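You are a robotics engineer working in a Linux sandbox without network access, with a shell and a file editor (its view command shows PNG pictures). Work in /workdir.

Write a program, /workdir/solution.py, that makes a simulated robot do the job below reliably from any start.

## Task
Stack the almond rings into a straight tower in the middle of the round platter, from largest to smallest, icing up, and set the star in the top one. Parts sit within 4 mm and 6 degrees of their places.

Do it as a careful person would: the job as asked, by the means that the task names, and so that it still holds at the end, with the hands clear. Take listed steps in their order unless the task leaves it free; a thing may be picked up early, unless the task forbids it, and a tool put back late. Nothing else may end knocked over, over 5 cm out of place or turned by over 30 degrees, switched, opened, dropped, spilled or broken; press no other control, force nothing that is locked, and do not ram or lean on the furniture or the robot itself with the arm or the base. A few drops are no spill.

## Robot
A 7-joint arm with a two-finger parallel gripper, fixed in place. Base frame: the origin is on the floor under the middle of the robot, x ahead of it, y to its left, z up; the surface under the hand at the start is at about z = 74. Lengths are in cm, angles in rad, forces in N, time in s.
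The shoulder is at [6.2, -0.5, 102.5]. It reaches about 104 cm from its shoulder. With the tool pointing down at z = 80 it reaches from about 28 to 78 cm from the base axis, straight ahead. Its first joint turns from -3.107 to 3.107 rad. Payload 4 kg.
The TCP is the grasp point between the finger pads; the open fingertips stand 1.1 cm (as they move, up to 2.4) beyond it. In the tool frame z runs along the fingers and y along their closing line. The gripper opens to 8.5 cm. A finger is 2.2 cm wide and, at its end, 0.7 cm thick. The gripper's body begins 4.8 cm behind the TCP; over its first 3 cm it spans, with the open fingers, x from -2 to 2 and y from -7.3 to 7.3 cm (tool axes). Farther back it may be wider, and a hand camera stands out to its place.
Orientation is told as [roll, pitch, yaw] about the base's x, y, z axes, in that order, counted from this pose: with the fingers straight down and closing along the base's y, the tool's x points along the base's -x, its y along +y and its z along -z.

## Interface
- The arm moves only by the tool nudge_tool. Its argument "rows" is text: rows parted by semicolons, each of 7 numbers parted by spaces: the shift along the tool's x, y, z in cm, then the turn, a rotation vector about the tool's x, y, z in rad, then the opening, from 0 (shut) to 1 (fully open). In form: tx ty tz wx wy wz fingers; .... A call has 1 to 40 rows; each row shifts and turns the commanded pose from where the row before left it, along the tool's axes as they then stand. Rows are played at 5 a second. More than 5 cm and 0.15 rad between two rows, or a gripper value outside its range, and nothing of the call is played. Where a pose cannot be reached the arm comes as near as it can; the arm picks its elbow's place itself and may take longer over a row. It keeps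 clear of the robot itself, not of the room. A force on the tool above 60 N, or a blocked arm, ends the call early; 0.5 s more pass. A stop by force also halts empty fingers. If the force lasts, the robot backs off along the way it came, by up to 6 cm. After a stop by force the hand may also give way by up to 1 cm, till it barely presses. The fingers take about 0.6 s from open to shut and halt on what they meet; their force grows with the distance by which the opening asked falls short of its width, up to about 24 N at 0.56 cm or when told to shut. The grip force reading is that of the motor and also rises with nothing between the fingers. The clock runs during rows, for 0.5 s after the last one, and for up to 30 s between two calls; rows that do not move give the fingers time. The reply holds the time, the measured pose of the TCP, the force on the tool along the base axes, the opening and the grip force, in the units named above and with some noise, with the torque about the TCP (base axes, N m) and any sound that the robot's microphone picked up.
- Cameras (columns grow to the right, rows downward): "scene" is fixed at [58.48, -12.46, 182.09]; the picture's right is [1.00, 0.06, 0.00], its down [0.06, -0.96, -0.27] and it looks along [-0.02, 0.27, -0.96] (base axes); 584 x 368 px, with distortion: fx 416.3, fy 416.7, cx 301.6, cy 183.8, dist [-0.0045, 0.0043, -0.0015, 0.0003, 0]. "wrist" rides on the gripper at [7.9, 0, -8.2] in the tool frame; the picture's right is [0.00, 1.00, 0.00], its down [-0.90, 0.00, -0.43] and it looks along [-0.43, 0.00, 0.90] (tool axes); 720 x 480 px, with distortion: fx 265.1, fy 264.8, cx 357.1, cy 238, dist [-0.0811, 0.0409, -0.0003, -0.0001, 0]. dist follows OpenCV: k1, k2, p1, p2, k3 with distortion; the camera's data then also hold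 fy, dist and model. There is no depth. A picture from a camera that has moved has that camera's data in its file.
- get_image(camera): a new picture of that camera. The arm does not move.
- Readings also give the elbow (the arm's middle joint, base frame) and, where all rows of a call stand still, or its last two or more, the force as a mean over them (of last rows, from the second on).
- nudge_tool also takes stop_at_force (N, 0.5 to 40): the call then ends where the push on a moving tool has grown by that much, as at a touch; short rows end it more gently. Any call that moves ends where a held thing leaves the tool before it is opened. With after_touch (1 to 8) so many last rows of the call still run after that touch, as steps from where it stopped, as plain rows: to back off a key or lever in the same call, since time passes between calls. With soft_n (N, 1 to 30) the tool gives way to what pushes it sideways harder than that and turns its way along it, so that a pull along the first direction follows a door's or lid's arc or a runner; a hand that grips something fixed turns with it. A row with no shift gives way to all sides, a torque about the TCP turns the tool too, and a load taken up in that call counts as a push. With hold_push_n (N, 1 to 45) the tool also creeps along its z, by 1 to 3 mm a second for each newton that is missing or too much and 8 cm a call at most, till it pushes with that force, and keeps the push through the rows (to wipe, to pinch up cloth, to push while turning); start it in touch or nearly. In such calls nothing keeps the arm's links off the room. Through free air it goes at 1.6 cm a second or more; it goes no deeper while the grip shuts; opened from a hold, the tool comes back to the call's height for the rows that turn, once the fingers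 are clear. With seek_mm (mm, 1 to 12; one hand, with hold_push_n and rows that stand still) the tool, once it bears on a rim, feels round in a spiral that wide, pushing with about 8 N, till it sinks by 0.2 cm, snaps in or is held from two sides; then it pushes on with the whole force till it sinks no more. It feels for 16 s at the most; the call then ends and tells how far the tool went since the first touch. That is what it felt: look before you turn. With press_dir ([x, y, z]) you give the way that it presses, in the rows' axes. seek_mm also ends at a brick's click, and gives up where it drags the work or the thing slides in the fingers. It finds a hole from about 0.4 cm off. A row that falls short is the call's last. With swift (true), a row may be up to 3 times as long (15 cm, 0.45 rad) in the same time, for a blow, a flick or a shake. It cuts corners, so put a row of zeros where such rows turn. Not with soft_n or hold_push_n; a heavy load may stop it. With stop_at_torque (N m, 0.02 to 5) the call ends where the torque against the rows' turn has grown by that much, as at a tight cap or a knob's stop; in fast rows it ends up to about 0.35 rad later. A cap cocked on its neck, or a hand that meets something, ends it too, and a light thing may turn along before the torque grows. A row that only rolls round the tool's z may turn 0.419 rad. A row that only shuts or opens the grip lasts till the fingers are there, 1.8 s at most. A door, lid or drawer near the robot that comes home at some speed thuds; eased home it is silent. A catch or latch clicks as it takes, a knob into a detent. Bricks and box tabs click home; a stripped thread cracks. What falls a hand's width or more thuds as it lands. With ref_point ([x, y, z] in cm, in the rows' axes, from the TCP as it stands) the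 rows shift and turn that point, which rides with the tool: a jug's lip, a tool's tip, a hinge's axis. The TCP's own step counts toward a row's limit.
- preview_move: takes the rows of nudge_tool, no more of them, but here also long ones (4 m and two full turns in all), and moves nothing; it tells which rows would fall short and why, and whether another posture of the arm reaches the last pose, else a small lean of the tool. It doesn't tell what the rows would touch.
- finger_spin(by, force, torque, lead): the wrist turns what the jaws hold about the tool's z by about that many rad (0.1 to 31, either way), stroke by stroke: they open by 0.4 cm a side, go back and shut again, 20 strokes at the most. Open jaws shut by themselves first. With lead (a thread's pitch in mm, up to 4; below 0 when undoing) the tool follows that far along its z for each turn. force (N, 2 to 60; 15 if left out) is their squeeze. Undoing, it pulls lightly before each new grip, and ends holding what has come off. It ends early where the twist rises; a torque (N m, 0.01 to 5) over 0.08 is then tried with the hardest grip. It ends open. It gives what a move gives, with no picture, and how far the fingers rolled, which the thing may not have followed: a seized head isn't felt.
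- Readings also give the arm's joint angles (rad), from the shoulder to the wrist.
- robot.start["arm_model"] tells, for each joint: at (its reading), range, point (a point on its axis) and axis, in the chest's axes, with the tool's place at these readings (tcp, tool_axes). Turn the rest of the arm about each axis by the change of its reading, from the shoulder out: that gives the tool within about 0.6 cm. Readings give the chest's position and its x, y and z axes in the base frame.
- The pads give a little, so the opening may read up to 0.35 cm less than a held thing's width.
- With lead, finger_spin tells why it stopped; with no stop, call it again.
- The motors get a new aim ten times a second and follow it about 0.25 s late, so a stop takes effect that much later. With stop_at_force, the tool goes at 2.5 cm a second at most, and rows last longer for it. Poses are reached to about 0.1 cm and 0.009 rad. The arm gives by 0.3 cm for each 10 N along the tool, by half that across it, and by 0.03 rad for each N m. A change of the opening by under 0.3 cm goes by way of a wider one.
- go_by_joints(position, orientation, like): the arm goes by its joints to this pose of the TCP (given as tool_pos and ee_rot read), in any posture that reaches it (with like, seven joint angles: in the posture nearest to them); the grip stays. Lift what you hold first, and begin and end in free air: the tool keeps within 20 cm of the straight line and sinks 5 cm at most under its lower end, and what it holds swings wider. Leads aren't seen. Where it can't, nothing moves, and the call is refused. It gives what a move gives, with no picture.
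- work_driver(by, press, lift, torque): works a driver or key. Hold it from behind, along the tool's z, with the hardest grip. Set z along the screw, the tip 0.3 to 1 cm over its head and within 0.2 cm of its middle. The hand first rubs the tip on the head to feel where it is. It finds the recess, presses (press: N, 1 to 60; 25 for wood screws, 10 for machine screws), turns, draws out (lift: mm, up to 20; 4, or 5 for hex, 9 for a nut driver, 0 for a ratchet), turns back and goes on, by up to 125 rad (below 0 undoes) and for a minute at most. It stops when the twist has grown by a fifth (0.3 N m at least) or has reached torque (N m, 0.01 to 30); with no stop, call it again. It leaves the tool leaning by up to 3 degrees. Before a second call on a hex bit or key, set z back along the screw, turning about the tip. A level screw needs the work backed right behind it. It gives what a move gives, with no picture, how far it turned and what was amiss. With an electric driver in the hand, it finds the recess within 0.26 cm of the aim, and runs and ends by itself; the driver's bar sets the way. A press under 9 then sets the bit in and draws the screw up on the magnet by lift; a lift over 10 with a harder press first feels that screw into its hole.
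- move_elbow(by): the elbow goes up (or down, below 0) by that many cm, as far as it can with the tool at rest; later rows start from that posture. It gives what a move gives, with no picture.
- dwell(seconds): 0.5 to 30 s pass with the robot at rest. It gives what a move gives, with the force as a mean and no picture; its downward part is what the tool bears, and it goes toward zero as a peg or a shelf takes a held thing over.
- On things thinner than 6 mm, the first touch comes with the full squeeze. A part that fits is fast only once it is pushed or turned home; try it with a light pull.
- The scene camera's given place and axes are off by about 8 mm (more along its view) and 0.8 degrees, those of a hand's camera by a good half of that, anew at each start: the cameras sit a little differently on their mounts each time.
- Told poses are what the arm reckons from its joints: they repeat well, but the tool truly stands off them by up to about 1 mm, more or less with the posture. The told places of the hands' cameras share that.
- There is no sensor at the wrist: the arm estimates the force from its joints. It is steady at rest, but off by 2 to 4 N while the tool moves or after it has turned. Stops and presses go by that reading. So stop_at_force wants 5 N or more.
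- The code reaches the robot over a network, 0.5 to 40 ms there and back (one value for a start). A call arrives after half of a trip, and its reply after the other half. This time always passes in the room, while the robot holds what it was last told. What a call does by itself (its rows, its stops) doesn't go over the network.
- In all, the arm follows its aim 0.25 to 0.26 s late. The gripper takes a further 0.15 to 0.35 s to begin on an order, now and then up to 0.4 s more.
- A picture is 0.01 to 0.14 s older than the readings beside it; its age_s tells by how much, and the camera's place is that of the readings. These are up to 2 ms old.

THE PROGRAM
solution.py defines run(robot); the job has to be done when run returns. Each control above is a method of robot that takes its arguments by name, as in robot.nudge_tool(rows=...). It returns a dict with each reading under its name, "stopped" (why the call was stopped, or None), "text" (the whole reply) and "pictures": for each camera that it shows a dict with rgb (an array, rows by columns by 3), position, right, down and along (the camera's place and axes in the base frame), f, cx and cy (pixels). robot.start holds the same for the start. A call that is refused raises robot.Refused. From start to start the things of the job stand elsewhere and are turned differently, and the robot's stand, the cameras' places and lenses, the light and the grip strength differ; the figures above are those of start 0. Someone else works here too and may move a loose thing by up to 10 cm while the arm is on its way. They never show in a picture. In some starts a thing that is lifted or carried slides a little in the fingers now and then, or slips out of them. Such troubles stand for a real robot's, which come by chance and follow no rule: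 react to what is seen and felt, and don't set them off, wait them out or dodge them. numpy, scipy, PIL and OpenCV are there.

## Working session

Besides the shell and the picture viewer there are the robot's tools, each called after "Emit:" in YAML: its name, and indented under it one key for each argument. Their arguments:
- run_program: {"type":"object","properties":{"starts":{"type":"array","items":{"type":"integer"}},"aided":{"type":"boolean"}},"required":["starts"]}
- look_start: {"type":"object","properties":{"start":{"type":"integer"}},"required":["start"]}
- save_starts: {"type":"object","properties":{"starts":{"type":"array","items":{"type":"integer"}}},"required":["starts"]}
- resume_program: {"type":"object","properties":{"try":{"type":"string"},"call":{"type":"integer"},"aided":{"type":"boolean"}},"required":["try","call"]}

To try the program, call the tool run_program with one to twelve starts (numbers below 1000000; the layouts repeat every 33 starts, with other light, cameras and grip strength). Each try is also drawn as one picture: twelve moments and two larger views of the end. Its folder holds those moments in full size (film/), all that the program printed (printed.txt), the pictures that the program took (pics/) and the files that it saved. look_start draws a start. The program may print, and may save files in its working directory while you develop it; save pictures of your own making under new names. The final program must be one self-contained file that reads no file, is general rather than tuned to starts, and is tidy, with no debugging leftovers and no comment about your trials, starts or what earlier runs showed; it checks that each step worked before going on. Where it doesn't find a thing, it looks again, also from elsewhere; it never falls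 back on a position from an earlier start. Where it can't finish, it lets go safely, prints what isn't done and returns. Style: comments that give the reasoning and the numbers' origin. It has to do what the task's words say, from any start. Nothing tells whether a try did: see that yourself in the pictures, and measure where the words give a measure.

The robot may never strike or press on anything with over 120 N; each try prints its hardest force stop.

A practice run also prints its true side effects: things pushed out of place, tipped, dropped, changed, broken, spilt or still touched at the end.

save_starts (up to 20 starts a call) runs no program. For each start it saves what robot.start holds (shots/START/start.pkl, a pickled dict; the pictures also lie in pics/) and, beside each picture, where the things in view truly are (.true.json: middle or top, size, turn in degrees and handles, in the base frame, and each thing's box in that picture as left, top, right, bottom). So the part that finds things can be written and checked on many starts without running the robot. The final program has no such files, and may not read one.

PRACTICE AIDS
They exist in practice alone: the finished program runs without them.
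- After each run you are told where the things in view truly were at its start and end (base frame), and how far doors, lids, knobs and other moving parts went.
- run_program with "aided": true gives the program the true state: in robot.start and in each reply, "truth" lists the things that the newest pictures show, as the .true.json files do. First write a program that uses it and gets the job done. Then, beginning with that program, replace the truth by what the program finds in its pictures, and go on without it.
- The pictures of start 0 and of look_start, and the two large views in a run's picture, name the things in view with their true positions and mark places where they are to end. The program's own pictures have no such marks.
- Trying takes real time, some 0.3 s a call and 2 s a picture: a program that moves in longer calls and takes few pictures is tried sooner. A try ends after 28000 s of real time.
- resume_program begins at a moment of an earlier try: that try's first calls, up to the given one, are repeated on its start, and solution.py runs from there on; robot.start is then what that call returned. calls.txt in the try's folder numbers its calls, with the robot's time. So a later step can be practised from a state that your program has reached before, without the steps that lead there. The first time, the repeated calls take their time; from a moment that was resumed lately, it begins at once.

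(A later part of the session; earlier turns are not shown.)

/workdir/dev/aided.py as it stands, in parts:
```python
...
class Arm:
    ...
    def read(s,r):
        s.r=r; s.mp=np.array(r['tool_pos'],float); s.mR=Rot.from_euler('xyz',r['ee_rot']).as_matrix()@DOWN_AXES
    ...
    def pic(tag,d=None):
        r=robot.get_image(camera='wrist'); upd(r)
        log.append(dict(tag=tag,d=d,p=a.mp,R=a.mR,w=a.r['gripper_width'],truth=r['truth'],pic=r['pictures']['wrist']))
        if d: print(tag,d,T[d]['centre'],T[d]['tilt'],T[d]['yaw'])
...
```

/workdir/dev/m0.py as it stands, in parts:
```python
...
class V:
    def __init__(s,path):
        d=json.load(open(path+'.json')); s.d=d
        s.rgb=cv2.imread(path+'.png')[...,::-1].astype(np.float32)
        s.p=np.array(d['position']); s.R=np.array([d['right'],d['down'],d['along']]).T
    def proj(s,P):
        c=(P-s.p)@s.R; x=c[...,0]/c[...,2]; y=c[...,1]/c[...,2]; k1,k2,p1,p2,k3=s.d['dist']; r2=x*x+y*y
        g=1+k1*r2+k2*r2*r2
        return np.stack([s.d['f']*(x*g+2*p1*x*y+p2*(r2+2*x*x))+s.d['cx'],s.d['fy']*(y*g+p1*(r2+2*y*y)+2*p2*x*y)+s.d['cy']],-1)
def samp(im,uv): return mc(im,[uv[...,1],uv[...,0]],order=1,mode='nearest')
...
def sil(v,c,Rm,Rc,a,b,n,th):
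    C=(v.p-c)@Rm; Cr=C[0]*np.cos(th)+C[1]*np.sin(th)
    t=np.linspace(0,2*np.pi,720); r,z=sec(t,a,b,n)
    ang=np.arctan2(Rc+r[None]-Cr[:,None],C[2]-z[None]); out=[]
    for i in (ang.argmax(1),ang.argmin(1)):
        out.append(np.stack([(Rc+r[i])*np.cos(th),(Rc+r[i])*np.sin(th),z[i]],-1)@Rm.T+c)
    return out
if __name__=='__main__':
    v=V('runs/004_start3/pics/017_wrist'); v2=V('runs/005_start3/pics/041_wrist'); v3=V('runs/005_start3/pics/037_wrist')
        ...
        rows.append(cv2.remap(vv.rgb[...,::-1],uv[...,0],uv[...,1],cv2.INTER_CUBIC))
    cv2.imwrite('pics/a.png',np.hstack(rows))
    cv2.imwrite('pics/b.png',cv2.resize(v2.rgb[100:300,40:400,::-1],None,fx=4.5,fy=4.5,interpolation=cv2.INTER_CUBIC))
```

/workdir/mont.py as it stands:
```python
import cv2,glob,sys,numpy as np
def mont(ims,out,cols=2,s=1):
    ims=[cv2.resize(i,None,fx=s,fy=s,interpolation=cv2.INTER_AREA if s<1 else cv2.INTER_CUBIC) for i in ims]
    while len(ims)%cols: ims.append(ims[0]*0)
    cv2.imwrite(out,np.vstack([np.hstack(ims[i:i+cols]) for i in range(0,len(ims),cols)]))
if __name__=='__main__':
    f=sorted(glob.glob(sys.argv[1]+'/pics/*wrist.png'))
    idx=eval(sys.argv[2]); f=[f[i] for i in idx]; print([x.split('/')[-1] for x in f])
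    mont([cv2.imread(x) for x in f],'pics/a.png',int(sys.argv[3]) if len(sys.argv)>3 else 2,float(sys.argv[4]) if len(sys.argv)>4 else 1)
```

View /workdir/runs/006_start8/film.png

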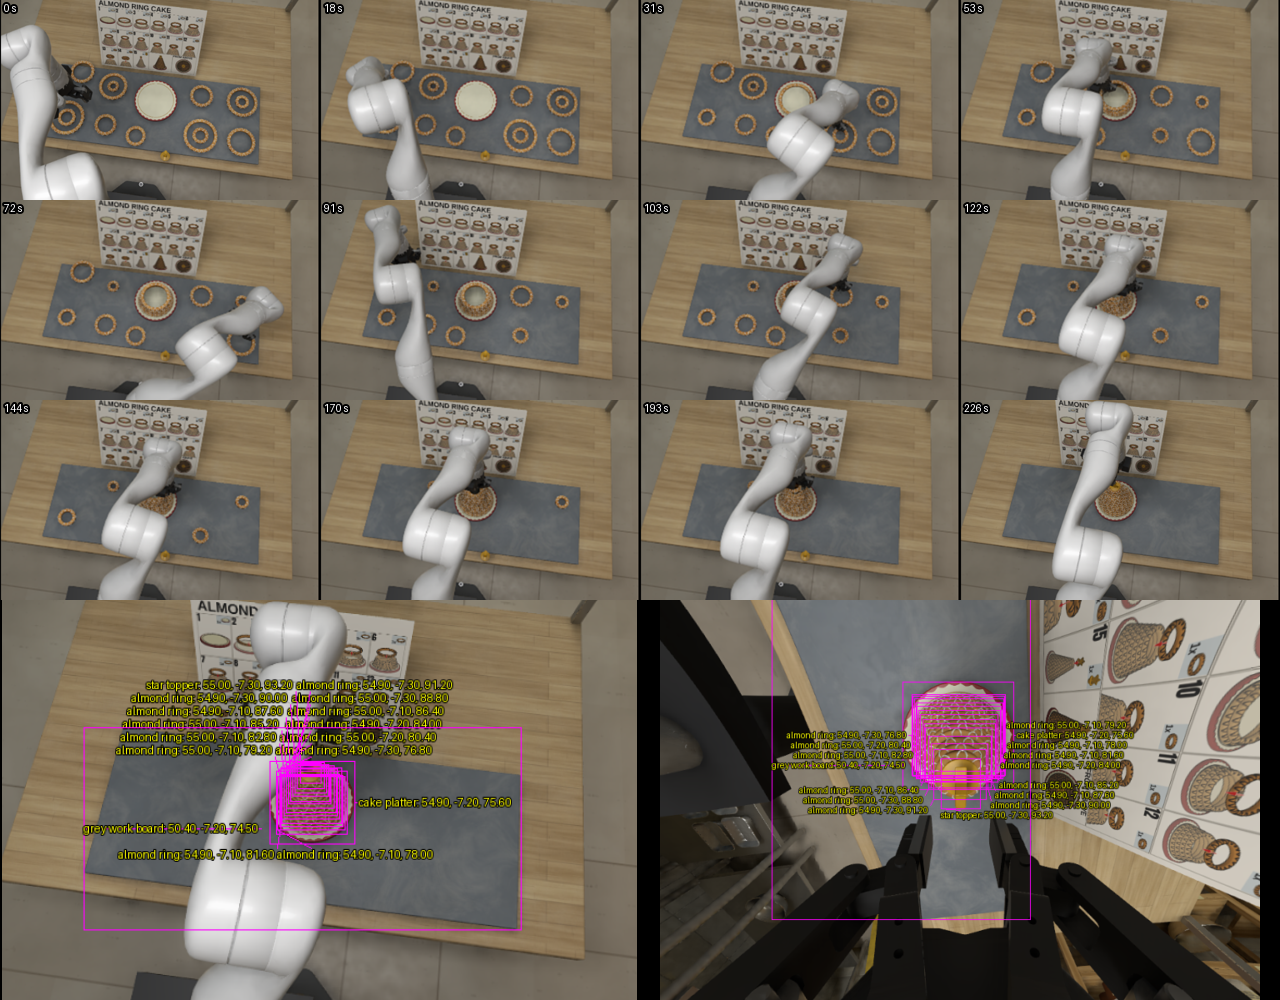

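```bash
cd /workdir; cat > dev/m1.py <<'E'
import pickle,numpy as np,cv2,sys
sys.path.insert(0,'dev')
from m0 import *
class W(V):
    def __init__(s,pic):
        s.d=pic; s.rgb=pic['rgb'].astype(np.float32); s.p=np.array(pic['position']); s.R=np.array([pic['right'],pic['down'],pic['along']]).T
        r,g,b=[cv2.GaussianBlur(s.rgb[...,i],(0,0),.6) for i in range(3)]
        s.o=(r-b)/(r+b+20); s.b=b; s.lum=r
def edges(v,c,Rm,d,a,b,n,rng):
    th=np.linspace(0,2*np.pi,180,endpoint=False); obs=[]
    for k,P in enumerate(sil(v,c,Rm,d/2-a,a,b,n,th)):
        uv=v.proj(P); t=np.roll(uv,-1,0)-np.roll(uv,1,0); t/=np.linalg.norm(t,axis=1)[:,None]; nn=np.stack([t[:,1],-t[:,0]],1)
        nn*=np.sign(((uv-v.proj(c))*nn).sum(1).mean())*(1 if k==0 else -1)
        s=np.arange(-rng,rng+.1,.25); pr=samp(v.o,uv[:,None]+s[None,:,None]*nn[:,None]); lm=samp(v.lum,uv[:,None]+s[None,:,None]*nn[:,None])
        g=pr[:,:-6]-pr[:,6:]; i=g.argmax(1); ok=(g.max(1)>.15)&(np.median(lm[:,-6:],1)>45)&(uv>8).all(1)&(uv[:,0]<710)
        obs.append((uv+s[3:-3][i][:,None]*nn,nn,ok))
    return th,obs
def fitsil(v,c,d,a,b,n):
    for rng in (12,6,4):
        th,obs=edges(v,c,np.eye(3),d,a,b,n,rng)
        def f(x): return np.concatenate([((v.proj(P)-o)*nn).sum(1)[ok] for P,(o,nn,ok) in zip(sil(v,x,np.eye(3),d/2-a,a,b,n,th),obs)])
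        r=least_squares(f,c,loss='cauchy',f_scale=.5,diff_step=1e-4); c=r.x
    return c,th,obs
if __name__=='__main__':
  D=[]
  for s in (1,27,32):
    for e in pickle.load(open(f'runs/006_start{s}/log.pkl','rb')):
        if e['tag']=='pre' and e['d']>4:
            t=[t for t in e['truth'] if t['size'][0]==e['d']][0]
            if t['tilt']: continue
            v=W(e['pic']); c,th,obs=fitsil(v,np.array(t['centre']),e['d'],.75,.6,2.3)
            D.append((s,e['d'],v,c,th,obs,t))
            T=np.linspace(0,2*np.pi,720,endpoint=False); Rc=e['d']/2-.75
            uv=v.proj(c+np.stack([(Rc-.15)*np.cos(T),(Rc-.15)*np.sin(T),T*0+.62],1)); y=samp(v.b,uv); ok=samp(v.lum,uv)>90
            y=(y-y[ok].mean())*ok; F=np.fft.rfft(y); N=np.abs(F[6:30]).argmax()+6
            print(s,e['d'],(c-t['centre']).round(2),N,round(((-np.angle(F[N])-N*np.radians(t['yaw']))/2/np.pi)%1,2),end=' | ')
    print()
  pickle.dump([(s,d,v.d,c,t) for s,d,v,c,th,obs,t in D],open('dev/fit1.pkl','wb'))
  D=D[::2]
  def f(x):
    return np.concatenate([((v.proj(P)-o)*nn).sum(1)[ok] for i,(s,d,v,c,th,obs,t) in enumerate(D) for P,(o,nn,ok) in zip(sil(v,c+x[3+3*i:6+3*i],np.eye(3),d/2-x[0],x[0],x[1],x[2],th),obs)])
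  r=least_squares(f,np.r_[.75,.6,2.3,np.zeros(3*len(D))]+1e-3,loss='cauchy',f_scale=.5,diff_step=1e-2,max_nfev=8); print(r.x[:3],np.median(np.abs(r.fun)),r.x[3:].reshape(-1,3).mean(0))
E
time python3 dev/m1.py
```

```text
1 14.6 [ 0.18  0.31 -0.3 ] 24 0.77 | 1 13.8 [ 0.28  0.17 -0.15] 22 0.75 | 1 13.0 [ 0.19  0.05 -0.15] 21 0.77 | 1 12.2 [ 0.22  0.3  -0.24] 20 0.76 | 1 10.6 [ 0.24  0.16 -0.15] 17 0.75 | 1 9.8 [ 0.27  0.16 -0.01] 16 0.75 | 1 9.0 [ 0.2   0.32 -0.12] 14 0.77 | 1 8.2 [ 0.23  0.25 -0.11] 13 0.76 | 1 7.4 [ 0.15  0.36 -0.07] 12 0.75 | 1 6.6 [ 0.34  0.13 -0.02] 10 0.74 | 1 5.8 [0.25 0.02 0.03] 9 0.75 | 1 5.0 [0.24 0.47 0.14] 8 0.75 | 
27 14.6 [ 0.65 -0.02 -0.44] 24 0.8 | 27 13.8 [ 0.02 -0.56 -0.43] 22 0.79 | 27 13.0 [ 0.21 -0.55 -0.29] 21 0.79 | 27 12.2 [ 0.57 -0.32 -0.38] 20 0.8 | 27 11.4 [-0.14 -0.53 -0.45] 18 0.76 | 27 10.6 [ 1.29 -0.29 -0.29] 17 0.78 | 27 10.6 [ 0.7  -0.14 -0.33] 17 0.78 | 27 10.6 [ 0.67 -0.05 -0.33] 17 0.76 | 27 9.8 [ 0.24 -0.56 -0.32] 16 0.79 | 27 9.0 [ 0.59 -0.31 -0.31] 14 0.78 | 27 8.2 [ 0.33 -0.47 -0.29] 13 0.76 | 27 7.4 [ 0.7   0.05 -0.31] 12 0.76 | 27 6.6 [ 0.04 -0.63 -0.27] 10 0.77 | 27 5.8 [ 0.09 -0.65 -0.15] 9 0.76 | 27 5.0 [ 0.72 -0.24 -0.03] 8 0.77 | 
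32 14.6 [-0.51 -0.05 -0.18] 24 0.74 | 32 13.8 [-0.52  0.4  -0.24] 22 0.74 | 32 13.0 [-0.58  0.24 -0.4 ] 21 0.75 | 32 12.2 [-0.49  0.01 -0.15] 20 0.74 | 32 11.4 [-0.49  0.3  -0.03] 18 0.74 | 32 10.6 [-0.5  -0.06 -0.11] 17 0.73 | 32 9.8 [-0.56  0.25 -0.21] 16 0.74 | 32 9.0 [-0.47  0.08  0.08] 14 0.75 | 32 8.2 [-0.46  0.2  -0.02] 13 0.74 | 32 7.4 [-0.46 -0.    0.01] 12 0.75 | 32 6.6 [-0.41  0.36 -0.03] 10 0.75 | 32 5.8 [-0.33  0.39 -0.12] 9 0.75 | 32 5.0 [-0.38  0.2   0.31] 8 0.75 | 
[0.72617912 0.77105599 2.22191261] 0.21080842014039278 [-0.05292159 -0.01848413 -0.08351237]
real	0m19.514s
user	0m16.492s
sys	0m0.907s
```

```bash
cd /workdir; cat > dev/m2.py <<'E'
import pickle,numpy as np,cv2,sys
sys.path.insert(0,'dev')
from m1 import *
NS=dict(zip([round(14.6-.8*i,1) for i in range(13)],[24,22,21,20,18,17,16,14,13,12,10,9,8]))
D=[]
for s,d,pic,c,t in pickle.load(open('dev/fit1.pkl','rb')):
    v=W(pic); v.ridge=cv2.GaussianBlur(cv2.morphologyEx(v.b,cv2.MORPH_TOPHAT,cv2.getStructuringElement(cv2.MORPH_ELLIPSE,(9,9))),(0,0),.7)/(cv2.GaussianBlur(v.lum,(0,0),2)+30)
    D.append([d,v,np.r_[c,np.radians(t['yaw'])+.75*2*np.pi/NS[d]]])
def ice(d,x,M):
    N=NS[d]; u=(np.arange(N*16)+.5)/2; k=np.arange(N*8+1); j=np.abs((k+4)%8-4)
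    th=x[3]+k*2*np.pi/N/8; r=d/2-.75+M[j]; V=np.stack([r*np.cos(th),r*np.sin(th),M[5+j]],1)
    i=u.astype(int); f=(u-i)[:,None]; P=V[i]*(1-f)+V[i+1]*f; T=V[i+1]-V[i]
    rad=P*[1,1,0]/np.hypot(P[:,0],P[:,1])[:,None]; n=P-rad*(d/2-.75); n/=np.linalg.norm(n,axis=1)[:,None]
    return P+x[:3],T,n
def outl(v,c,d,S,th):
    C=v.p-c; Cr=C[0]*np.cos(th)+C[1]*np.sin(th); out=[]
    for sg in (1,-1):
        r=d/2-.75+0*th; z=0*th
        for it in range(2):
            nr,nz=sg*(C[2]-z),-sg*(Cr-r); L=np.hypot(nr,nz); nr,nz=nr/L,nz/L
            r=d/2-.75+sg*S[0]+S[2]*nr+(S[3] if sg<0 else 0); z=S[1]*np.sign(nz)+S[2]*nz
        out.append(np.stack([r*np.cos(th),r*np.sin(th),z],1)+c)
    return out
a=np.radians([115,100,65,30,15]); M=np.r_[.8*np.cos(a),.66*np.sin(a)]; S=np.array([.15,0,.6,0])
for it,rng in enumerate((5,4,3,2.5,2,2)):
    O=[]
    for d,v,x in D:
        P,T,n=ice(d,x,M); uv=v.proj(P); t=v.proj(P+T*.05)-uv; t/=np.linalg.norm(t,axis=1)[:,None]; nn=t[:,::-1]*[1,-1]
        s=np.arange(-rng,rng+.01,.125); pr=samp(v.ridge,uv[:,None]+s[None,:,None]*nn[:,None]); i=pr.argmax(1)
        w=v.p-P; w/=np.linalg.norm(w,axis=1)[:,None]
        ok=(pr.max(1)>.1)&(i>0)&(i<len(s)-1)&((w*n).sum(1)>.25)&(samp(v.lum,uv)>90)
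        O.append((uv+s[i][:,None]*nn,nn,ok,edges(v,x[:3],np.eye(3),d,.75,.6,2.3,4)))
    def res(k,x,M,S):
        d,v,_=D[k]; o,nn,ok,(th,obs)=O[k]
        return np.r_[((v.proj(ice(d,x,M)[0])-o)*nn).sum(1)[ok],np.concatenate([((v.proj(P)-o)*nn).sum(1)[ok]+S[4] for P,(o,nn,ok) in zip(outl(v,x[:3],d,S,th),obs)])]
    if len(S)==4: S=np.r_[S,0]
    from scipy.sparse import lil_matrix
    def un(y): return y[:10],np.array([.75-y[10],.6-y[10] if 0 else y[11],y[10],y[12],y[13]])
    y0=np.r_[M,S[2],S[1],S[3],S[4],np.concatenate([x for _,_,x in D])]
    def F(y): return [res(k,y[14+4*k:18+4*k],*un(y)) for k in range(len(D))]
    for g in range(3):
        r0=F(y0); L=np.cumsum([0]+[len(r) for r in r0]); r0=np.concatenate(r0); J=np.zeros((len(r0),len(y0)))
        for j in range(14): y=y0.copy(); y[j]+=1e-4; J[:,j]=(np.concatenate(F(y))-r0)/1e-4
        for j in range(4):
            y=y0.copy(); y[14+j::4]+=1e-4; dd=(np.concatenate(F(y))-r0)/1e-4
            for k in range(len(D)): J[L[k]:L[k+1],14+4*k+j]=dd[L[k]:L[k+1]]
        w=1/(1+(r0/(rng/5))**2); y0=y0-np.linalg.solve((J.T*w)@J+np.eye(len(y0))*1,(J.T*w)@r0)
    M,S=un(y0)
    for k in range(len(D)): D[k][2]=y0[14+4*k:18+4*k]
    print(M.round(3),S.round(3),np.median(np.abs(r0)).round(3))
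print([round(np.median(np.abs(r)),2) for r in F(y0)])
ims=[]
for k in (0,6,11,12):
    d,v,x=D[k]; im=cv2.resize(v.rgb[...,::-1].astype(np.uint8),None,fx=4,fy=4,interpolation=cv2.INTER_CUBIC)
    for P,col in [(ice(d,x,M)[0][O[k][2]],(255,0,0))]+[(p,(0,255,0)) for p in outl(v,x[:3],d,S,O[k][3][0])]:
        for u in v.proj(P): cv2.circle(im,tuple(int(a) for a in (u+.5)*4),1,col,-1)
    u=(v.proj(x[:3])*4).astype(int); im=cv2.copyMakeBorder(im,500,500,500,500,0); ims.append(im[u[1]+120:u[1]+620,u[0]+100:u[0]+900])
cv2.imwrite('pics/a.png',np.vstack([np.hstack(ims[:2]),np.hstack(ims[2:])]))
E
time python3 dev/m2.py
```

```text
[-0.428 -0.194  0.506  0.8    0.784  0.601  0.648  0.607  0.286  0.015] [-0.012  0.063  0.762  0.048 -0.049] 0.232
[-0.399 -0.227  0.538  0.781  0.774  0.616  0.647  0.604  0.258 -0.091] [-0.002  0.068  0.752  0.049 -0.052] 0.216
[-0.413 -0.229  0.532  0.787  0.719  0.61   0.647  0.603  0.249 -0.164] [-0.009  0.066  0.759  0.046 -0.078] 0.218
[-0.41  -0.23   0.53   0.794  0.675  0.613  0.645  0.604  0.244 -0.165] [-0.009  0.066  0.759  0.047 -0.065] 0.222
[-0.412 -0.231  0.528  0.792  0.643  0.612  0.645  0.605  0.24  -0.256] [-0.014  0.065  0.764  0.045 -0.079] 0.227
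[-0.412 -0.231  0.527  0.792  0.624  0.612  0.645  0.605  0.238 -0.308] [-0.017  0.064  0.767  0.044 -0.083] 0.232
[np.float64(0.26), np.float64(0.24), np.float64(0.24), np.float64(0.26), np.float64(0.24), np.float64(0.24), np.float64(0.24), np.float64(0.24), np.float64(0.16), np.float64(0.19), np.float64(0.24), np.float64(0.24), np.float64(0.23), np.float64(0.24), np.float64(0.24), np.float64(0.21), np.float64(0.16), np.float64(0.2), np.float64(0.23), np.float64(0.22), np.float64(0.22), np.float64(0.23), np.float64(0.18), np.float64(0.24), np.float64(0.23), np.float64(0.23), np.float64(0.23), np.float64(0.2), np.float64(0.23), np.float64(0.19), np.float64(0.15), np.float64(0.22), np.float64(0.23), np.float64(0.25), np.float64(0.24), np.float64(0.19), np.float64(0.22), np.float64(0.21), np.float64(0.25), np.float64(0.23)]
real	0m10.766s
user	0m11.006s
sys	0m0.728s
```

View /workdir/pics/a.png

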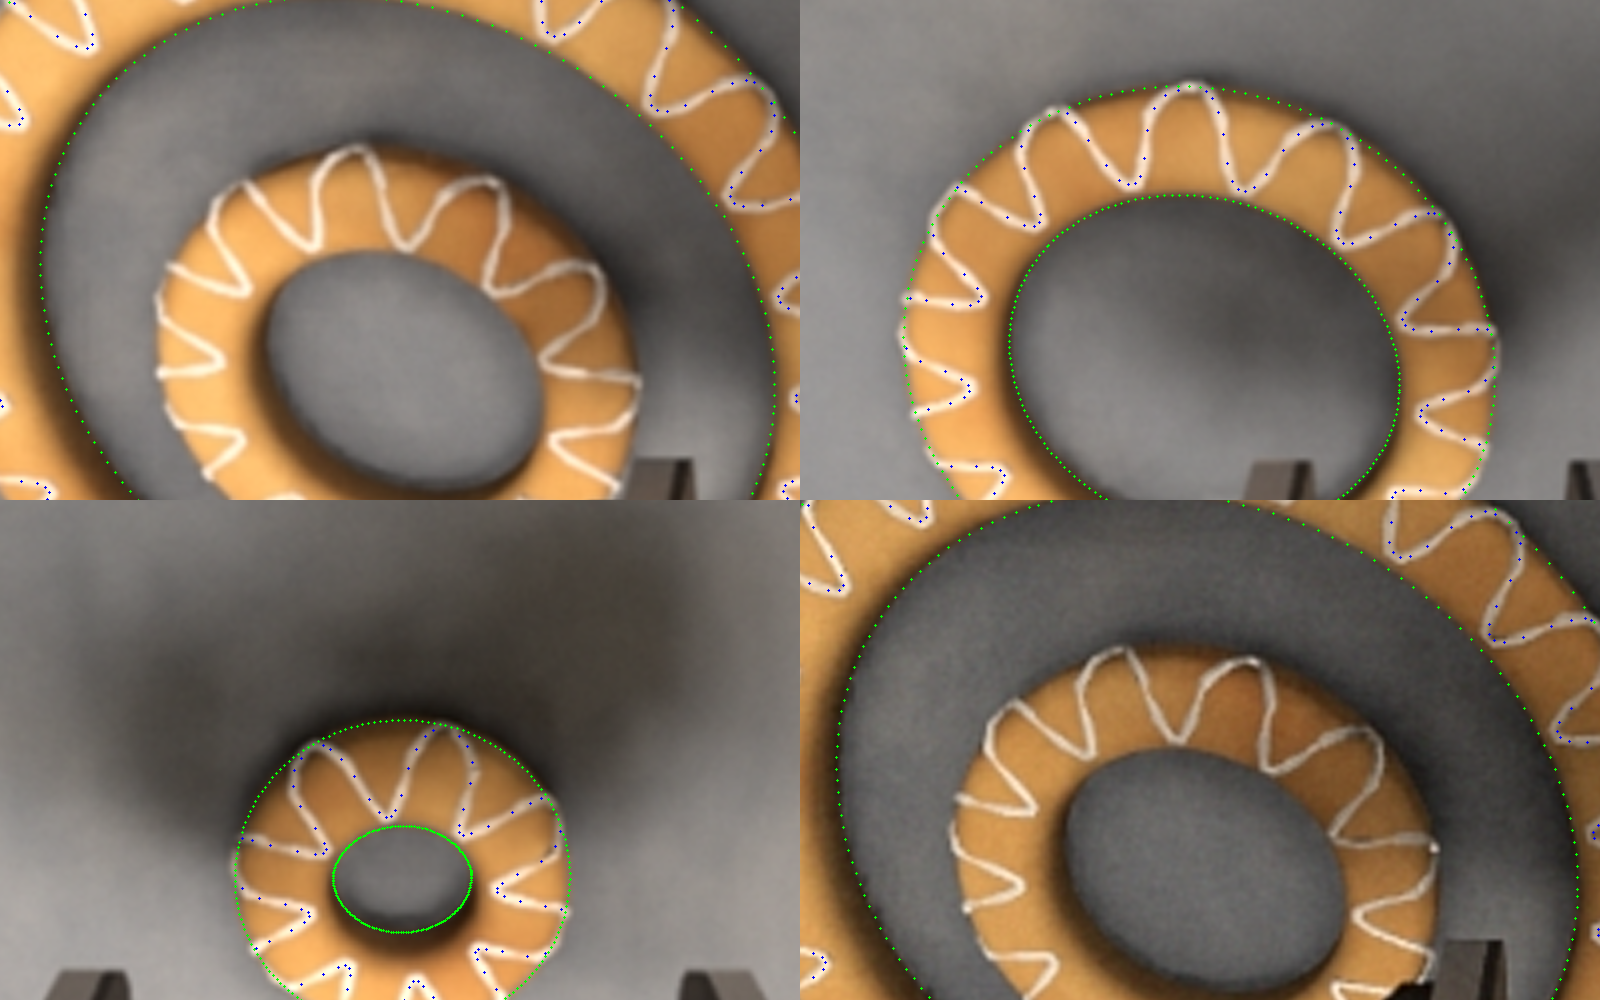

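```bash
cd /workdir; cat > dev/vis.py <<'E'
import cv2
import numpy as np
from scipy.optimize import least_squares
from scipy.spatial.transform import Rotation

UP = np.array([0.0, 0.0, 1.0])
RINGS = [round(14.6 - 0.8 * i, 1) for i in range(13)]
WAVES = dict(zip(RINGS, [24, 22, 21, 20, 18, 17, 16, 14, 13, 12, 10, 9, 8]))
WALL, THICK = 1.5, 1.2
ICING_R = np.array([-0.41, -0.23, 0.53, 0.79, 0.80])
ICING_Z = np.array([0.61, 0.645, 0.605, 0.24, 0.0])


def turn(vector):
    return Rotation.from_rotvec(vector).as_matrix()


def unit(v):
    return v / np.maximum(np.linalg.norm(v, axis=-1, keepdims=True), 1e-9)


def blur(image, sigma):
    return cv2.GaussianBlur(image, (0, 0), sigma)


def disc(size):
    return cv2.getStructuringElement(cv2.MORPH_ELLIPSE, (size, size))


def sample(image, uv, outside=0.0):
    flat = np.clip(uv.reshape(-1, 2), -9, 9000).astype(np.float32)
    padded = np.vstack([flat, np.zeros((-len(flat) % 256, 2), np.float32)]).reshape(-1, 256, 2)
    values = cv2.remap(image, padded, None, cv2.INTER_LINEAR, borderValue=outside)
    return values.ravel()[:len(flat)].reshape(uv.shape[:-1])


class Pose:
    def __init__(self, p, R=None):
        self.p = np.array(p, float)
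        self.R = np.eye(3) if R is None else R

    def __mul__(self, other):
        return Pose(self.place(other.p), self.R @ other.R)

    def inverse(self):
        return Pose(-self.R.T @ self.p, self.R.T)

    def place(self, points):
        return points @ self.R.T + self.p

    def moved(self, shift, rotation=(0, 0, 0)):
        return Pose(self.p + shift, turn(rotation) @ self.R)

    def tilt(self):
        return np.arccos(np.clip(self.R[2, 2], -1, 1))


class View:
    def __init__(self, picture, mount):
        self.lens = picture
        axes = np.array([picture["right"], picture["down"], picture["along"]], float).T
        self.told = Pose(picture["position"], Rotation.from_matrix(axes).as_matrix())
        self.camera = self.told * mount
        red, green, blue = cv2.split(blur(picture["rgb"].astype(np.float32), 0.6))
        self.rgb = red, green, blue
        self.orange = (red - blue) / (red + blue + 20)
        lines = cv2.morphologyEx(blue, cv2.MORPH_TOPHAT, disc(9))
        self.icing = blur(lines, 0.7) / (blur(red, 2) + 30)
        self.soft_icing = blur(np.minimum(self.icing, 0.25), 1.3)
        bright = np.maximum(red, blue)
        dark = (bright < 0.4 * np.median(bright[:250])) & (self.orange < 0.22)
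        dark = cv2.morphologyEx(dark.astype(np.uint8), cv2.MORPH_OPEN, disc(3))
        labels = cv2.connectedComponents(dark)[1]
        hand = np.isin(labels, labels[-1][labels[-1] > 0])
        self.clear = 1 - cv2.dilate(hand.astype(np.float32), disc(11))

    def project(self, points):
        c = (points - self.camera.p) @ self.camera.R
        depth = np.maximum(c[..., 2], 1e-3)
        x, y = c[..., 0] / depth, c[..., 1] / depth
        k1, k2, p1, p2, k3 = self.lens["dist"]
        r2 = x * x + y * y
        gain = 1 + r2 * (k1 + r2 * (k2 + r2 * k3))
        u = x * gain + 2 * p1 * x * y + p2 * (r2 + 2 * x * x)
        v = y * gain + 2 * p2 * x * y + p1 * (r2 + 2 * y * y)
        return np.stack([self.lens["f"] * u + self.lens["cx"], self.lens["fy"] * v + self.lens["cy"]], -1)

    def sees(self, points):
        return sample(self.clear, self.project(points)) > 0.99

    def across(self, points, tangents):
        uv = self.project(points)
        return uv, unit(self.project(points + 0.01 * tangents) - uv)[:, ::-1] * [1, -1]

    def pixels_per_cm(self, point):
        return self.lens["f"] / max((point - self.camera.p) @ self.camera.R[:, 2], 1.0)

    def plan(self, z, middle, half, step):
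        ticks = np.arange(-half, half + step / 2, step)
        x, y = np.meshgrid(middle[0] + ticks, middle[1] + ticks)
        grid = np.stack([x, y, np.full_like(x, z)], -1)
        return grid, self.project(grid)


def icing_line(size):
    k = np.arange(8 * WAVES[size] + 1)
    corner = np.abs((k + 4) % 8 - 4)
    angle = k * 2 * np.pi / k[-1]
    radial = np.stack([np.cos(angle), np.sin(angle), 0 * angle], 1)
    middle = radial * (size - WALL) / 2
    offset = radial * ICING_R[corner, None] + UP * ICING_Z[corner, None]

    def between(a):
        return np.concatenate([0.75 * a[:-1] + 0.25 * a[1:], 0.25 * a[:-1] + 0.75 * a[1:]])

    return between(middle + offset), np.tile(unit(np.diff(middle + offset, axis=0)), (2, 1)), unit(between(offset))


def icing_in_sight(view, size, pose):
    points, tangents, normals = icing_line(size)
    world = pose.place(points)
    facing = np.sum(unit(view.camera.p - world) * (normals @ pose.R.T), 1) > 0.3
    shown = facing & view.sees(world)
    return points[shown], tangents[shown], shown.sum() / max(facing.sum(), 1)


def peaks(profiles, offsets):
    best = profiles.argmax(1)
    i = np.clip(best, 1, len(offsets) - 2)
    a, b, c = (profiles[np.arange(len(i)), i + k] for k in (-1, 0, 1))
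    fraction = np.clip(0.5 * (a - c) / np.minimum(a - 2 * b + c, -1e-9), -1, 1)
    return offsets[i] + fraction * (offsets[1] - offsets[0]), np.where(best == i, b, 0)


def fit_ring(view, size, pose, reaches=(0.25, 0.18, 0.12, 0.12)):
    """Returns (pose, match, share seen)."""
    scale = view.pixels_per_cm(pose.p)
    for reach in reaches:
        points, tangents, seen = icing_in_sight(view, size, pose)
        if len(points) < 25:
            return pose, 0.0, seen
        span = max(reach * scale, 1.6)
        offsets = np.linspace(-span, span, 17)
        uv, normal = view.across(pose.place(points), tangents @ pose.R.T)
        shift, height = peaks(sample(view.icing, uv[:, None] + offsets[:, None] * normal[:, None]), offsets)
        found = height > max(0.035, 0.35 * np.percentile(height, 75))
        target = uv + shift[:, None] * normal
        for _ in range(3):
            world = pose.place(points)
            uv = view.project(world)
            error = np.sum((target - uv) * normal, 1)
            slope = np.stack([np.sum((view.project(world + 1e-3 * e) - uv) * normal, 1) for e in np.eye(3)], 1) * 1e3
            jacobian = np.hstack([slope, np.cross(world - pose.p, slope)])
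            weighted = jacobian.T * (found / (1 + (4 * error / span) ** 2))
            step = np.linalg.solve(weighted @ jacobian + np.diag([4, 4, 4, 100, 100, 100]), weighted @ error)
            pose = pose.moved(step[:3], step[3:])
    return pose, np.mean(found & (np.abs(error) < max(0.5, 0.03 * scale))), seen


def match_icing(view, size, guesses, spread, keep=4):
    """Best (pose, match, seen) near any of the guessed poses."""
    ticks = np.arange(-spread, spread + 0.01, 0.2)
    shifts = np.array([[x, y, 0] for x in ticks for y in ticks])
    phases = np.arange(8) * 2 * np.pi / 8 / WAVES[size]
    ranked = []
    for guess in guesses:
        points = icing_in_sight(view, size, guess)[0]
        if len(points) < 25:
            continue
        points = points[np.linspace(0, len(points) - 1, min(len(points), 90)).astype(int)]
        spun = [guess * Pose([0, 0, 0], turn(UP * phase)) for phase in phases]
        world = np.array([pose.place(points) for pose in spun])
        scores = sample(view.soft_icing, view.project(world[:, None] + shifts[:, None])).mean(2)
        for _ in range(keep):
            i, j = np.unravel_index(scores.argmax(), scores.shape)
            ranked.append((scores[i, j], spun[i].moved(shifts[j])))
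            scores[:, np.linalg.norm(shifts - shifts[j], axis=1) < 0.3] = -1
    best = (None, 0.0, 0.0)
    for _, pose in sorted(ranked, key=lambda item: -item[0])[:keep + len(guesses) // 2]:
        best = max(best, fit_ring(view, size, pose), key=lambda fit: fit[1])
        if best[1] > 0.85:
            break
    return best
E
cat > dev/t1.py <<'E'
import sys,pickle,time; sys.path.insert(0,'dev')
from vis import *
out=[]
for s in (1,27,32,8):
    t0=time.time(); L=pickle.load(open(f'runs/006_start{s}/log.pkl','rb')); st={}
    for k,e in enumerate(L):
        v=View(e['pic'],Pose([0,0,0]))
        for t in e['truth']:
            d=t['size'][0]
            if t['name']!='almond ring' or not (d==e['d'] or e['tag']=='survey'): continue
            p,m,seen=match_icing(v,d,[Pose(t['centre'])],.8)
            st.setdefault(e['tag'],[]).append(m)
            if p is not None: out.append((s,k,e['tag'],d,t,p.p,p.R,m,seen))
    print(s,time.time()-t0)
    for k,a in st.items(): print('  ',k,' '.join('%d'%(100*x) for x in a))
pickle.dump(out,open('dev/fit2.pkl','wb'))
E
python3 dev/t1.py
```

```text
1 3.890387773513794
   survey 0 62 50 95 48 0 66 93 77 0 60 0 0 70 69 78 69 65 80 68 71 62 57 61 58 72 56 94 0 75 0 64 0 68 72 48 88 0 64
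   pre 96 96 96 95 88 96 98 97 94 97 100 97 94
   shut 94 94 96 91 87 95 98 93 94 95 93 96 95
   lift 95 94 93 91 87 95 98 95 96 93 95 92 93
   over 94 96 97 94 96 93 95 93 95 95 100 94 96
   set 91 95 95 96 97 94 94 96 96 97 99 94 96
   after 88 93 93 93 92 95 91 90 90 93 95 90 85
27 3.9885380268096924
   survey 94 76 76 95 66 0 76 87 83 0 71 53 0 84 85 86 83 84 86 85 83 72 72 74 71 73 71 96 0 83 70 0 81 84 60 0 0 0
   pre 95 95 98 94 95 18 97 98 97 96 92 98 96 97 94
   shut 94 96 94 90 86 97 99 99 95 96 97 97 91
   lift 96 95 93 88 72 97 95 99 99 96 97 92 96
   over 92 97 98 90 98 95 96 96 100 94 98 94 97
   set 92 94 95 93 99 95 97 96 98 96 97 95 97
   after 95 94 96 93 96 96 97 97 92 97 98 96 91
32 3.916900157928467
   survey 91 72 67 88 58 0 76 89 75 0 57 51 0 76 77 79 75 76 79 81 80 67 65 68 70 57 58 93 0 70 0 70 0 68 80 56 0 0 72
   pre 98 97 97 94 96 98 98 95 93 96 98 96 90
   shut 96 96 98 95 95 98 97 98 91 98 95 93 97
   lift 97 95 97 97 94 96 98 97 97 96 96 92 95
   over 87 48 96 93 97 93 96 96 98 93 96 96 95
   set 88 96 96 94 97 95 97 97 95 94 95 94 96
   after 90 94 95 92 89 93 96 94 95 93 96 85 91
8 4.957840442657471
   survey 0 65 35 93 20 0 71 92 75 0 54 0 0 75 76 84 76 74 78 79 78 68 70 67 72 65 27 93 0 43 0 0 0 34 76 23 0 0 0
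   pre 98 97 97 97 92 98 98 100 98 97 94 95 96 98 99 97 92
   shut 35 35 25 46 78 90 97 83 96 97 98 54 98 97 100 98 95
   lift 98 44 39 49 37 98 94 68 97 97 96 97 95 98 100 96 91
   over 24 29 41 46 96 97 98 97 97 98 95 100 94 95
   set 33 26 23 90 48 44 100 98 96 99 100 96 96
   after 93 93 93 93 94 96 94 96 94 95 97 97 90
```

```bash
cd /workdir; cat > dev/t2.py <<'E'
import sys,pickle,time; sys.path.insert(0,'dev'); sys.path.insert(0,'.')
from vis import *
from mont import mont
L=pickle.load(open(f'runs/006_start8/log.pkl','rb')); F=pickle.load(open('dev/fit2.pkl','rb')); ims=[]
for s,k,tag,d,t,p,R,m,seen in F:
    if s==8 and m<.5 and tag!='survey':
        v=View(L[k]['pic'],Pose([0,0,0])); im=L[k]['pic']['rgb'][...,::-1].copy(); im[v.clear<.5,0]=150
        for u in v.project(Pose(p,R).place(icing_in_sight(v,d,Pose(p,R))[0])): cv2.circle(im,tuple(int(a) for a in u),1,(0,255,0),-1)
        ims.append(im); print(tag,d,(p-t['centre']).round(2),m)
mont(ims[::4][:4],'pics/a.png')
E
python3 dev/t2.py
```

```text
shut 14.6 [ 0.65 -0.29 -0.36] 0.3525641025641026
shut 14.6 [ 0.53 -0.17 -0.28] 0.3548387096774194
lift 14.6 [ 0.39  0.08 -0.43] 0.44805194805194803
over 14.6 [ 0.73 -0.59 -0.27] 0.2468354430379747
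set 14.6 [ 0.31 -0.3  -0.25] 0.3333333333333333
shut 13.8 [ 0.16 -0.38 -0.03] 0.2578125
lift 13.8 [ 0.17 -0.36 -0.54] 0.3969465648854962
over 13.8 [ 0.36 -0.29 -0.21] 0.29850746268656714
set 13.8 [ 0.46 -0.42 -0.4 ] 0.26277372262773724
shut 13.0 [ 0.22 -0.41 -0.81] 0.46153846153846156
lift 13.0 [ 0.15 -0.31 -0.59] 0.49264705882352944
over 13.0 [ 0.39 -0.25 -0.78] 0.410958904109589
set 13.0 [ 0.43 -0.4   0.  ] 0.23404255319148937
lift 12.2 [ 0.33 -0.15 -0.3 ] 0.373134328358209
over 12.2 [ 0.33 -0.09 -0.56] 0.4666666666666667
set 11.4 [ 0.33 -0.26 -0.56] 0.4878048780487805
set 10.6 [ 0.27 -0.33 -0.7 ] 0.4482758620689655
```

View /workdir/pics/a.png

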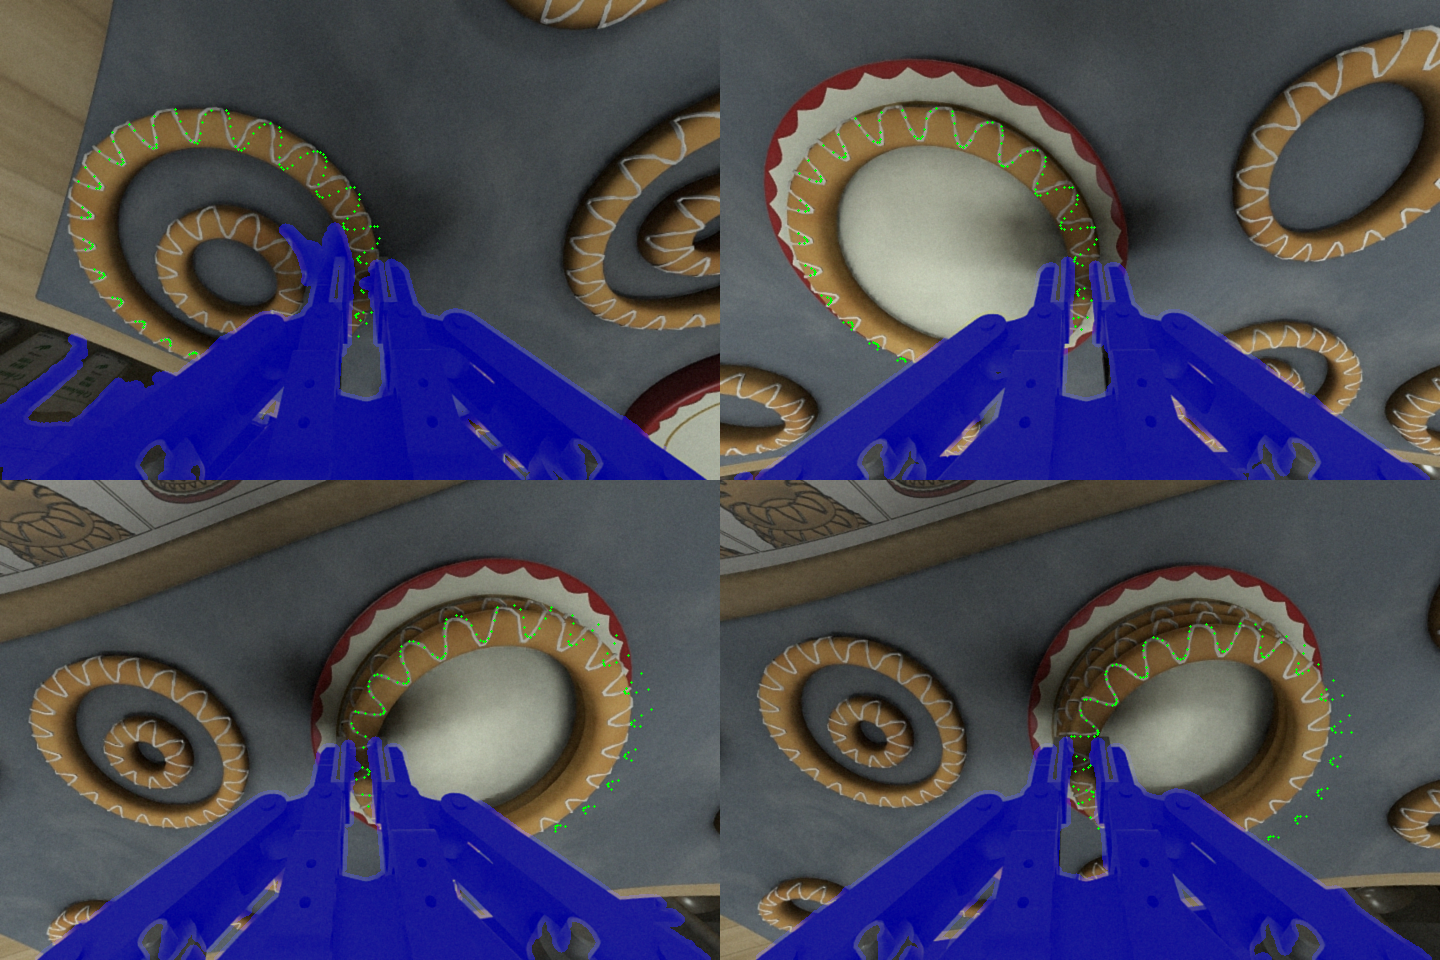

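```bash
cd /workdir; cat > dev/t3.py <<'E'
import sys,pickle,time; sys.path.insert(0,'dev'); sys.path.insert(0,'.')
import vis
from vis import *
F=pickle.load(open('dev/fit2.pkl','rb')); MT={}; ALL=[]
for s in (1,27,32,8):
    L=pickle.load(open(f'runs/006_start{s}/log.pkl','rb'))
    G=[f for f in F if f[0]==s and f[7]>(.65 if f[2]=='survey' else .85)]
    V={f[1]:View(L[f[1]]['pic'],Pose([0,0,0])) for f in G}
    loc=[V[f[1]].told.inverse().place(f[5]) for f in G]
    def res(x): 
        m=Pose(x[:3],turn(x[3:6])); return np.array([(V[f[1]].told*m).place(l)-f[4]['centre'] for f,l in zip(G,loc)])
    r=least_squares(lambda x:res(x).ravel(),np.zeros(6),loss='soft_l1',f_scale=.05); e=res(r.x); MT[s]=r.x
    print(s,r.x[:3].round(2),np.degrees(r.x[3:]).round(2),'rms',e.std(0).round(3),'mean',e.mean(0).round(3))
    for tag in ('survey','pre','shut','lift','over','set','after'):
        i=[f[2]==tag for f in G]; print('   ',tag,e[i].mean(0).round(2),e[i].std(0).round(2),end='')
    print()
    ALL+=[(f[3],f[2],x[2],np.degrees(Pose(f[5],V[f[1]].told.R@turn(r.x[3:])@V[f[1]].told.R.T@f[6]).tilt())-f[4]['tilt']) for f,x in zip(G,e)]
for tag in ('survey','pre','over','after'):
  print(tag,[round(float(np.median([a[2] for a in ALL if a[0]==d and a[1]==tag] or [0])),2) for d in RINGS])
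  print('  tilt',[round(float(np.median([a[3] for a in ALL if a[0]==d and a[1]==tag] or [0])),1) for d in RINGS])
pickle.dump(MT,open('dev/mt.pkl','wb'))
E
python3 dev/t3.py
```

```text
1 [ 0.08  0.3  -0.05] [-0.07 -0.35 -0.17] rms [0.078 0.089 0.107] mean [-0.009  0.023  0.028]
    survey [-0.01  0.07  0.17] [0.13 0.18 0.17]    pre [-0.    0.01 -0.  ] [0.07 0.05 0.04]    shut [-0.02  0.02 -0.01] [0.07 0.04 0.03]    lift [-0.01  0.02 -0.02] [0.07 0.03 0.03]    over [-0.03 -0.   -0.02] [0.04 0.03 0.03]    set [-0.    0.01 -0.01] [0.05 0.03 0.03]    after [0.01 0.02 0.03] [0.03 0.03 0.05]
27 [-0.25  0.7  -0.17] [ 0.32 -0.22  0.19] rms [0.068 0.156 0.141] mean [-0.019  0.038  0.04 ]
    survey [-0.03  0.1   0.2 ] [0.09 0.29 0.19]    pre [-0.02  0.02 -0.  ] [0.07 0.02 0.04]    shut [-0.02  0.02 -0.02] [0.08 0.03 0.03]    lift [-0.    0.02 -0.03] [0.08 0.04 0.02]    over [-0.01  0.   -0.02] [0.03 0.03 0.04]    set [-0.02  0.01 -0.01] [0.04 0.04 0.03]    after [-0.01  0.02 -0.02] [0.04 0.03 0.05]
32 [ 0.34 -0.27 -0.29] [ 0.05  0.21 -0.28] rms [0.111 0.083 0.158] mean [-0.024 -0.001  0.036]
    survey [-0.07  0.01  0.21] [0.21 0.15 0.23]    pre [-0.04  0.01 -0.02] [0.05 0.04 0.11]    shut [-0.02 -0.01 -0.01] [0.04 0.04 0.04]    lift [-0.01 -0.01 -0.02] [0.03 0.04 0.05]    over [ 0.01 -0.03  0.  ] [0.04 0.05 0.04]    set [-0.   -0.01 -0.02] [0.04 0.03 0.04]    after [ 0.    0.   -0.04] [0.04 0.04 0.04]
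8 [-0.16  0.51 -0.57] [-0.73  0.05  0.22] rms [0.054 0.109 0.15 ] mean [0.013 0.008 0.044]
    survey [0.02 0.01 0.23] [0.08 0.21 0.16]    pre [ 0.02 -0.    0.01] [0.04 0.07 0.09]    shut [ 0.01  0.03 -0.02] [0.05 0.06 0.03]    lift [0.03 0.02 0.02] [0.05 0.07 0.17]    over [ 0.   -0.02 -0.01] [0.03 0.03 0.04]    set [ 0.02 -0.01 -0.02] [0.03 0.03 0.02]    after [-0.01  0.02 -0.05] [0.05 0.03 0.06]
survey [0.25, 0.19, 0.21, 0.17, 0.32, 0.33, 0.31, 0.16, 0.08, 0.58, 0.06, 0.36, 0.14]
  tilt [0.2, 0.5, 0.1, 0.8, 0.2, 0.3, 0.3, 0.5, 1.1, 0.8, 1.0, 0.7, 1.8]
pre [-0.02, -0.04, -0.11, -0.05, -0.0, -0.01, -0.02, -0.01, -0.0, 0.0, -0.03, 0.07, 0.13]
  tilt [0.2, 0.1, 0.2, 0.2, 0.1, 0.3, 0.2, 0.3, 0.3, 0.3, 0.3, 0.3, 0.3]
over [-0.03, -0.04, -0.04, -0.04, 0.0, -0.02, -0.04, -0.01, 0.0, -0.0, -0.06, 0.04, 0.05]
  tilt [0.3, 0.2, 0.3, 0.2, 0.4, 0.3, 0.2, 0.3, 0.4, 0.1, 0.3, 0.3, 0.5]
after [-0.05, -0.05, -0.05, -0.04, -0.03, -0.06, -0.04, -0.03, -0.01, -0.03, 0.0, 0.08, 0.04]
  tilt [0.2, 0.1, 0.1, 0.3, 0.3, 0.3, 0.2, 0.4, 0.3, 0.5, 0.5, 0.6, 0.8]
```

```bash
cd /workdir; cat >> dev/vis.py <<'E'


PLATTER_RADIUS, PLATTER_THICK, PLATTER_ROUNDING = 9.0, 1.2, 0.25
RIM_ANGLES = np.linspace(0, 2 * np.pi, 180, endpoint=False)
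RIM_WAYS = np.stack([np.cos(RIM_ANGLES), np.sin(RIM_ANGLES), 0 * RIM_ANGLES], 1)


def platter_outline(eye, top):
    radius = PLATTER_RADIUS - PLATTER_ROUNDING
    middle = top - UP * PLATTER_THICK / 2 + RIM_WAYS * radius
    sight = eye - middle
    normal = unit(RIM_WAYS * sight[:, 2:] - UP * np.sum(sight * RIM_WAYS, 1)[:, None])
    wall = UP * np.clip(normal[:, 2:] * 20, -1, 1) * (PLATTER_THICK / 2 - PLATTER_ROUNDING)
    return middle + wall + normal * PLATTER_ROUNDING


def platter_edges(view, top, reach):
    points = platter_outline(view.camera.p, top)
    uv, normal = view.across(points, np.cross(UP, RIM_WAYS))
    normal *= np.sign(np.sum((uv - view.project(top)) * normal, 1))[:, None]
    span = max(reach * view.pixels_per_cm(top), 2.0)
    offsets = np.arange(-span, span, 0.25)
    line = uv[:, None] + offsets[:, None] * normal[:, None]
    red, green, _ = view.rgb
    excess = red - green
    shift, height = peaks(sample(excess, line - 0.75 * normal[:, None]) - sample(excess, line + 0.75 * normal[:, None]), offsets)
    edge = uv + shift[:, None] * normal
    inside, outside = (sample(view.redness, edge + k * normal) for k in (-1.5, 3))
    found = (height > 4) & (inside > 0.25) & (outside < 0.5 * inside) & view.sees(points)
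    return edge, normal, found


def rim_misfit(view, top, edges):
    edge, normal, found = edges
    return np.sum((view.project(platter_outline(view.camera.p, top)) - edge) * normal, 1)[found]
E
python3 - <<'E'
import re
s=open('dev/vis.py').read()
s=s.replace("        lines = cv2.morph","        self.redness = (red - green) / (red + green + 20)\n        self.gold = (green - blue) / (red + blue + 20)\n        lines = cv2.morph")
open('dev/vis.py','w').write(s)
E
cat > dev/t4.py <<'E'
import sys,pickle,time; sys.path.insert(0,'dev'); sys.path.insert(0,'.')
import vis
from vis import *
from mont import mont
MT=pickle.load(open('dev/mt.pkl','rb')); D=[]; ims=[]
for s in (1,27,32,8):
    L=pickle.load(open(f'runs/006_start{s}/log.pkl','rb')); m=Pose(MT[s][:3],turn(MT[s][3:]))
    for e in L:
        T={t['size'][0]:t for t in e['truth']}
        if e['tag'] in('over','after','survey') and 18. in T:
            v=View(e['pic'],m); top=np.array(T[18.]['centre'])+UP*.6; D.append((s,v,top,platter_edges(v,top,.3),e['tag']))
        if e['d']==3.8 and e['tag'] in ('pre','lift','over','after'):
            v=View(e['pic'],m); u=v.project(np.array(T[3.8]['centre'])).astype(int)
            a=e['pic']['rgb'][u[1]-70:u[1]+60,u[0]-55:u[0]+55,::-1]; g=np.clip((v.gold[u[1]-70:u[1]+60,u[0]-55:u[0]+55]-.1)*400,0,255).astype(np.uint8)
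            ims.append(np.hstack([a,np.dstack([g]*3)]))
mont(ims,'pics/a.png',4,2)
def f(x):
    vis.PLATTER_RADIUS,vis.PLATTER_THICK,vis.PLATTER_ROUNDING=x[:3]
    return np.concatenate([rim_misfit(v,top+UP*x[3],E) for s,v,top,E,_ in D])
r=least_squares(f,[9,1.2,.25,0],loss='cauchy',f_scale=.5); print(r.x,np.median(np.abs(r.fun)))
for s in (1,27,32,8):
    o=[]
    for s_,v,top,E,tag in D:
        if s_==s:
            q=least_squares(lambda x:rim_misfit(v,top+[x[0],x[1],r.x[3]],E),[0,0],loss='cauchy',f_scale=.5); o.append([*q.x,E[2].sum(),np.median(np.abs(q.fun))])
    o=np.array(o); print(s,o.mean(0).round(3),o.std(0).round(3),o[:,2].min())
E
python3 dev/t4.py
```

```text
[ 8.9666887   0.99110781  0.16231897 -0.02819049] 0.4841881816031447
1 [-2.00000e-03  2.70000e-02  1.03645e+02  1.24000e-01] [ 0.045  0.047 14.79   0.031] 68.0
27 [-1.90000e-02  8.50000e-02  1.14323e+02  1.26000e-01] [ 0.033  0.046 15.158  0.036] 82.0
32 [ 3.2000e-02 -1.5000e-02  9.6355e+01  1.5900e-01] [ 0.035  0.067 16.728  0.091] 59.0
8 [-2.4000e-02  6.1000e-02  9.0312e+01  1.4500e-01] [ 0.058  0.075 18.213  0.036] 49.0
```

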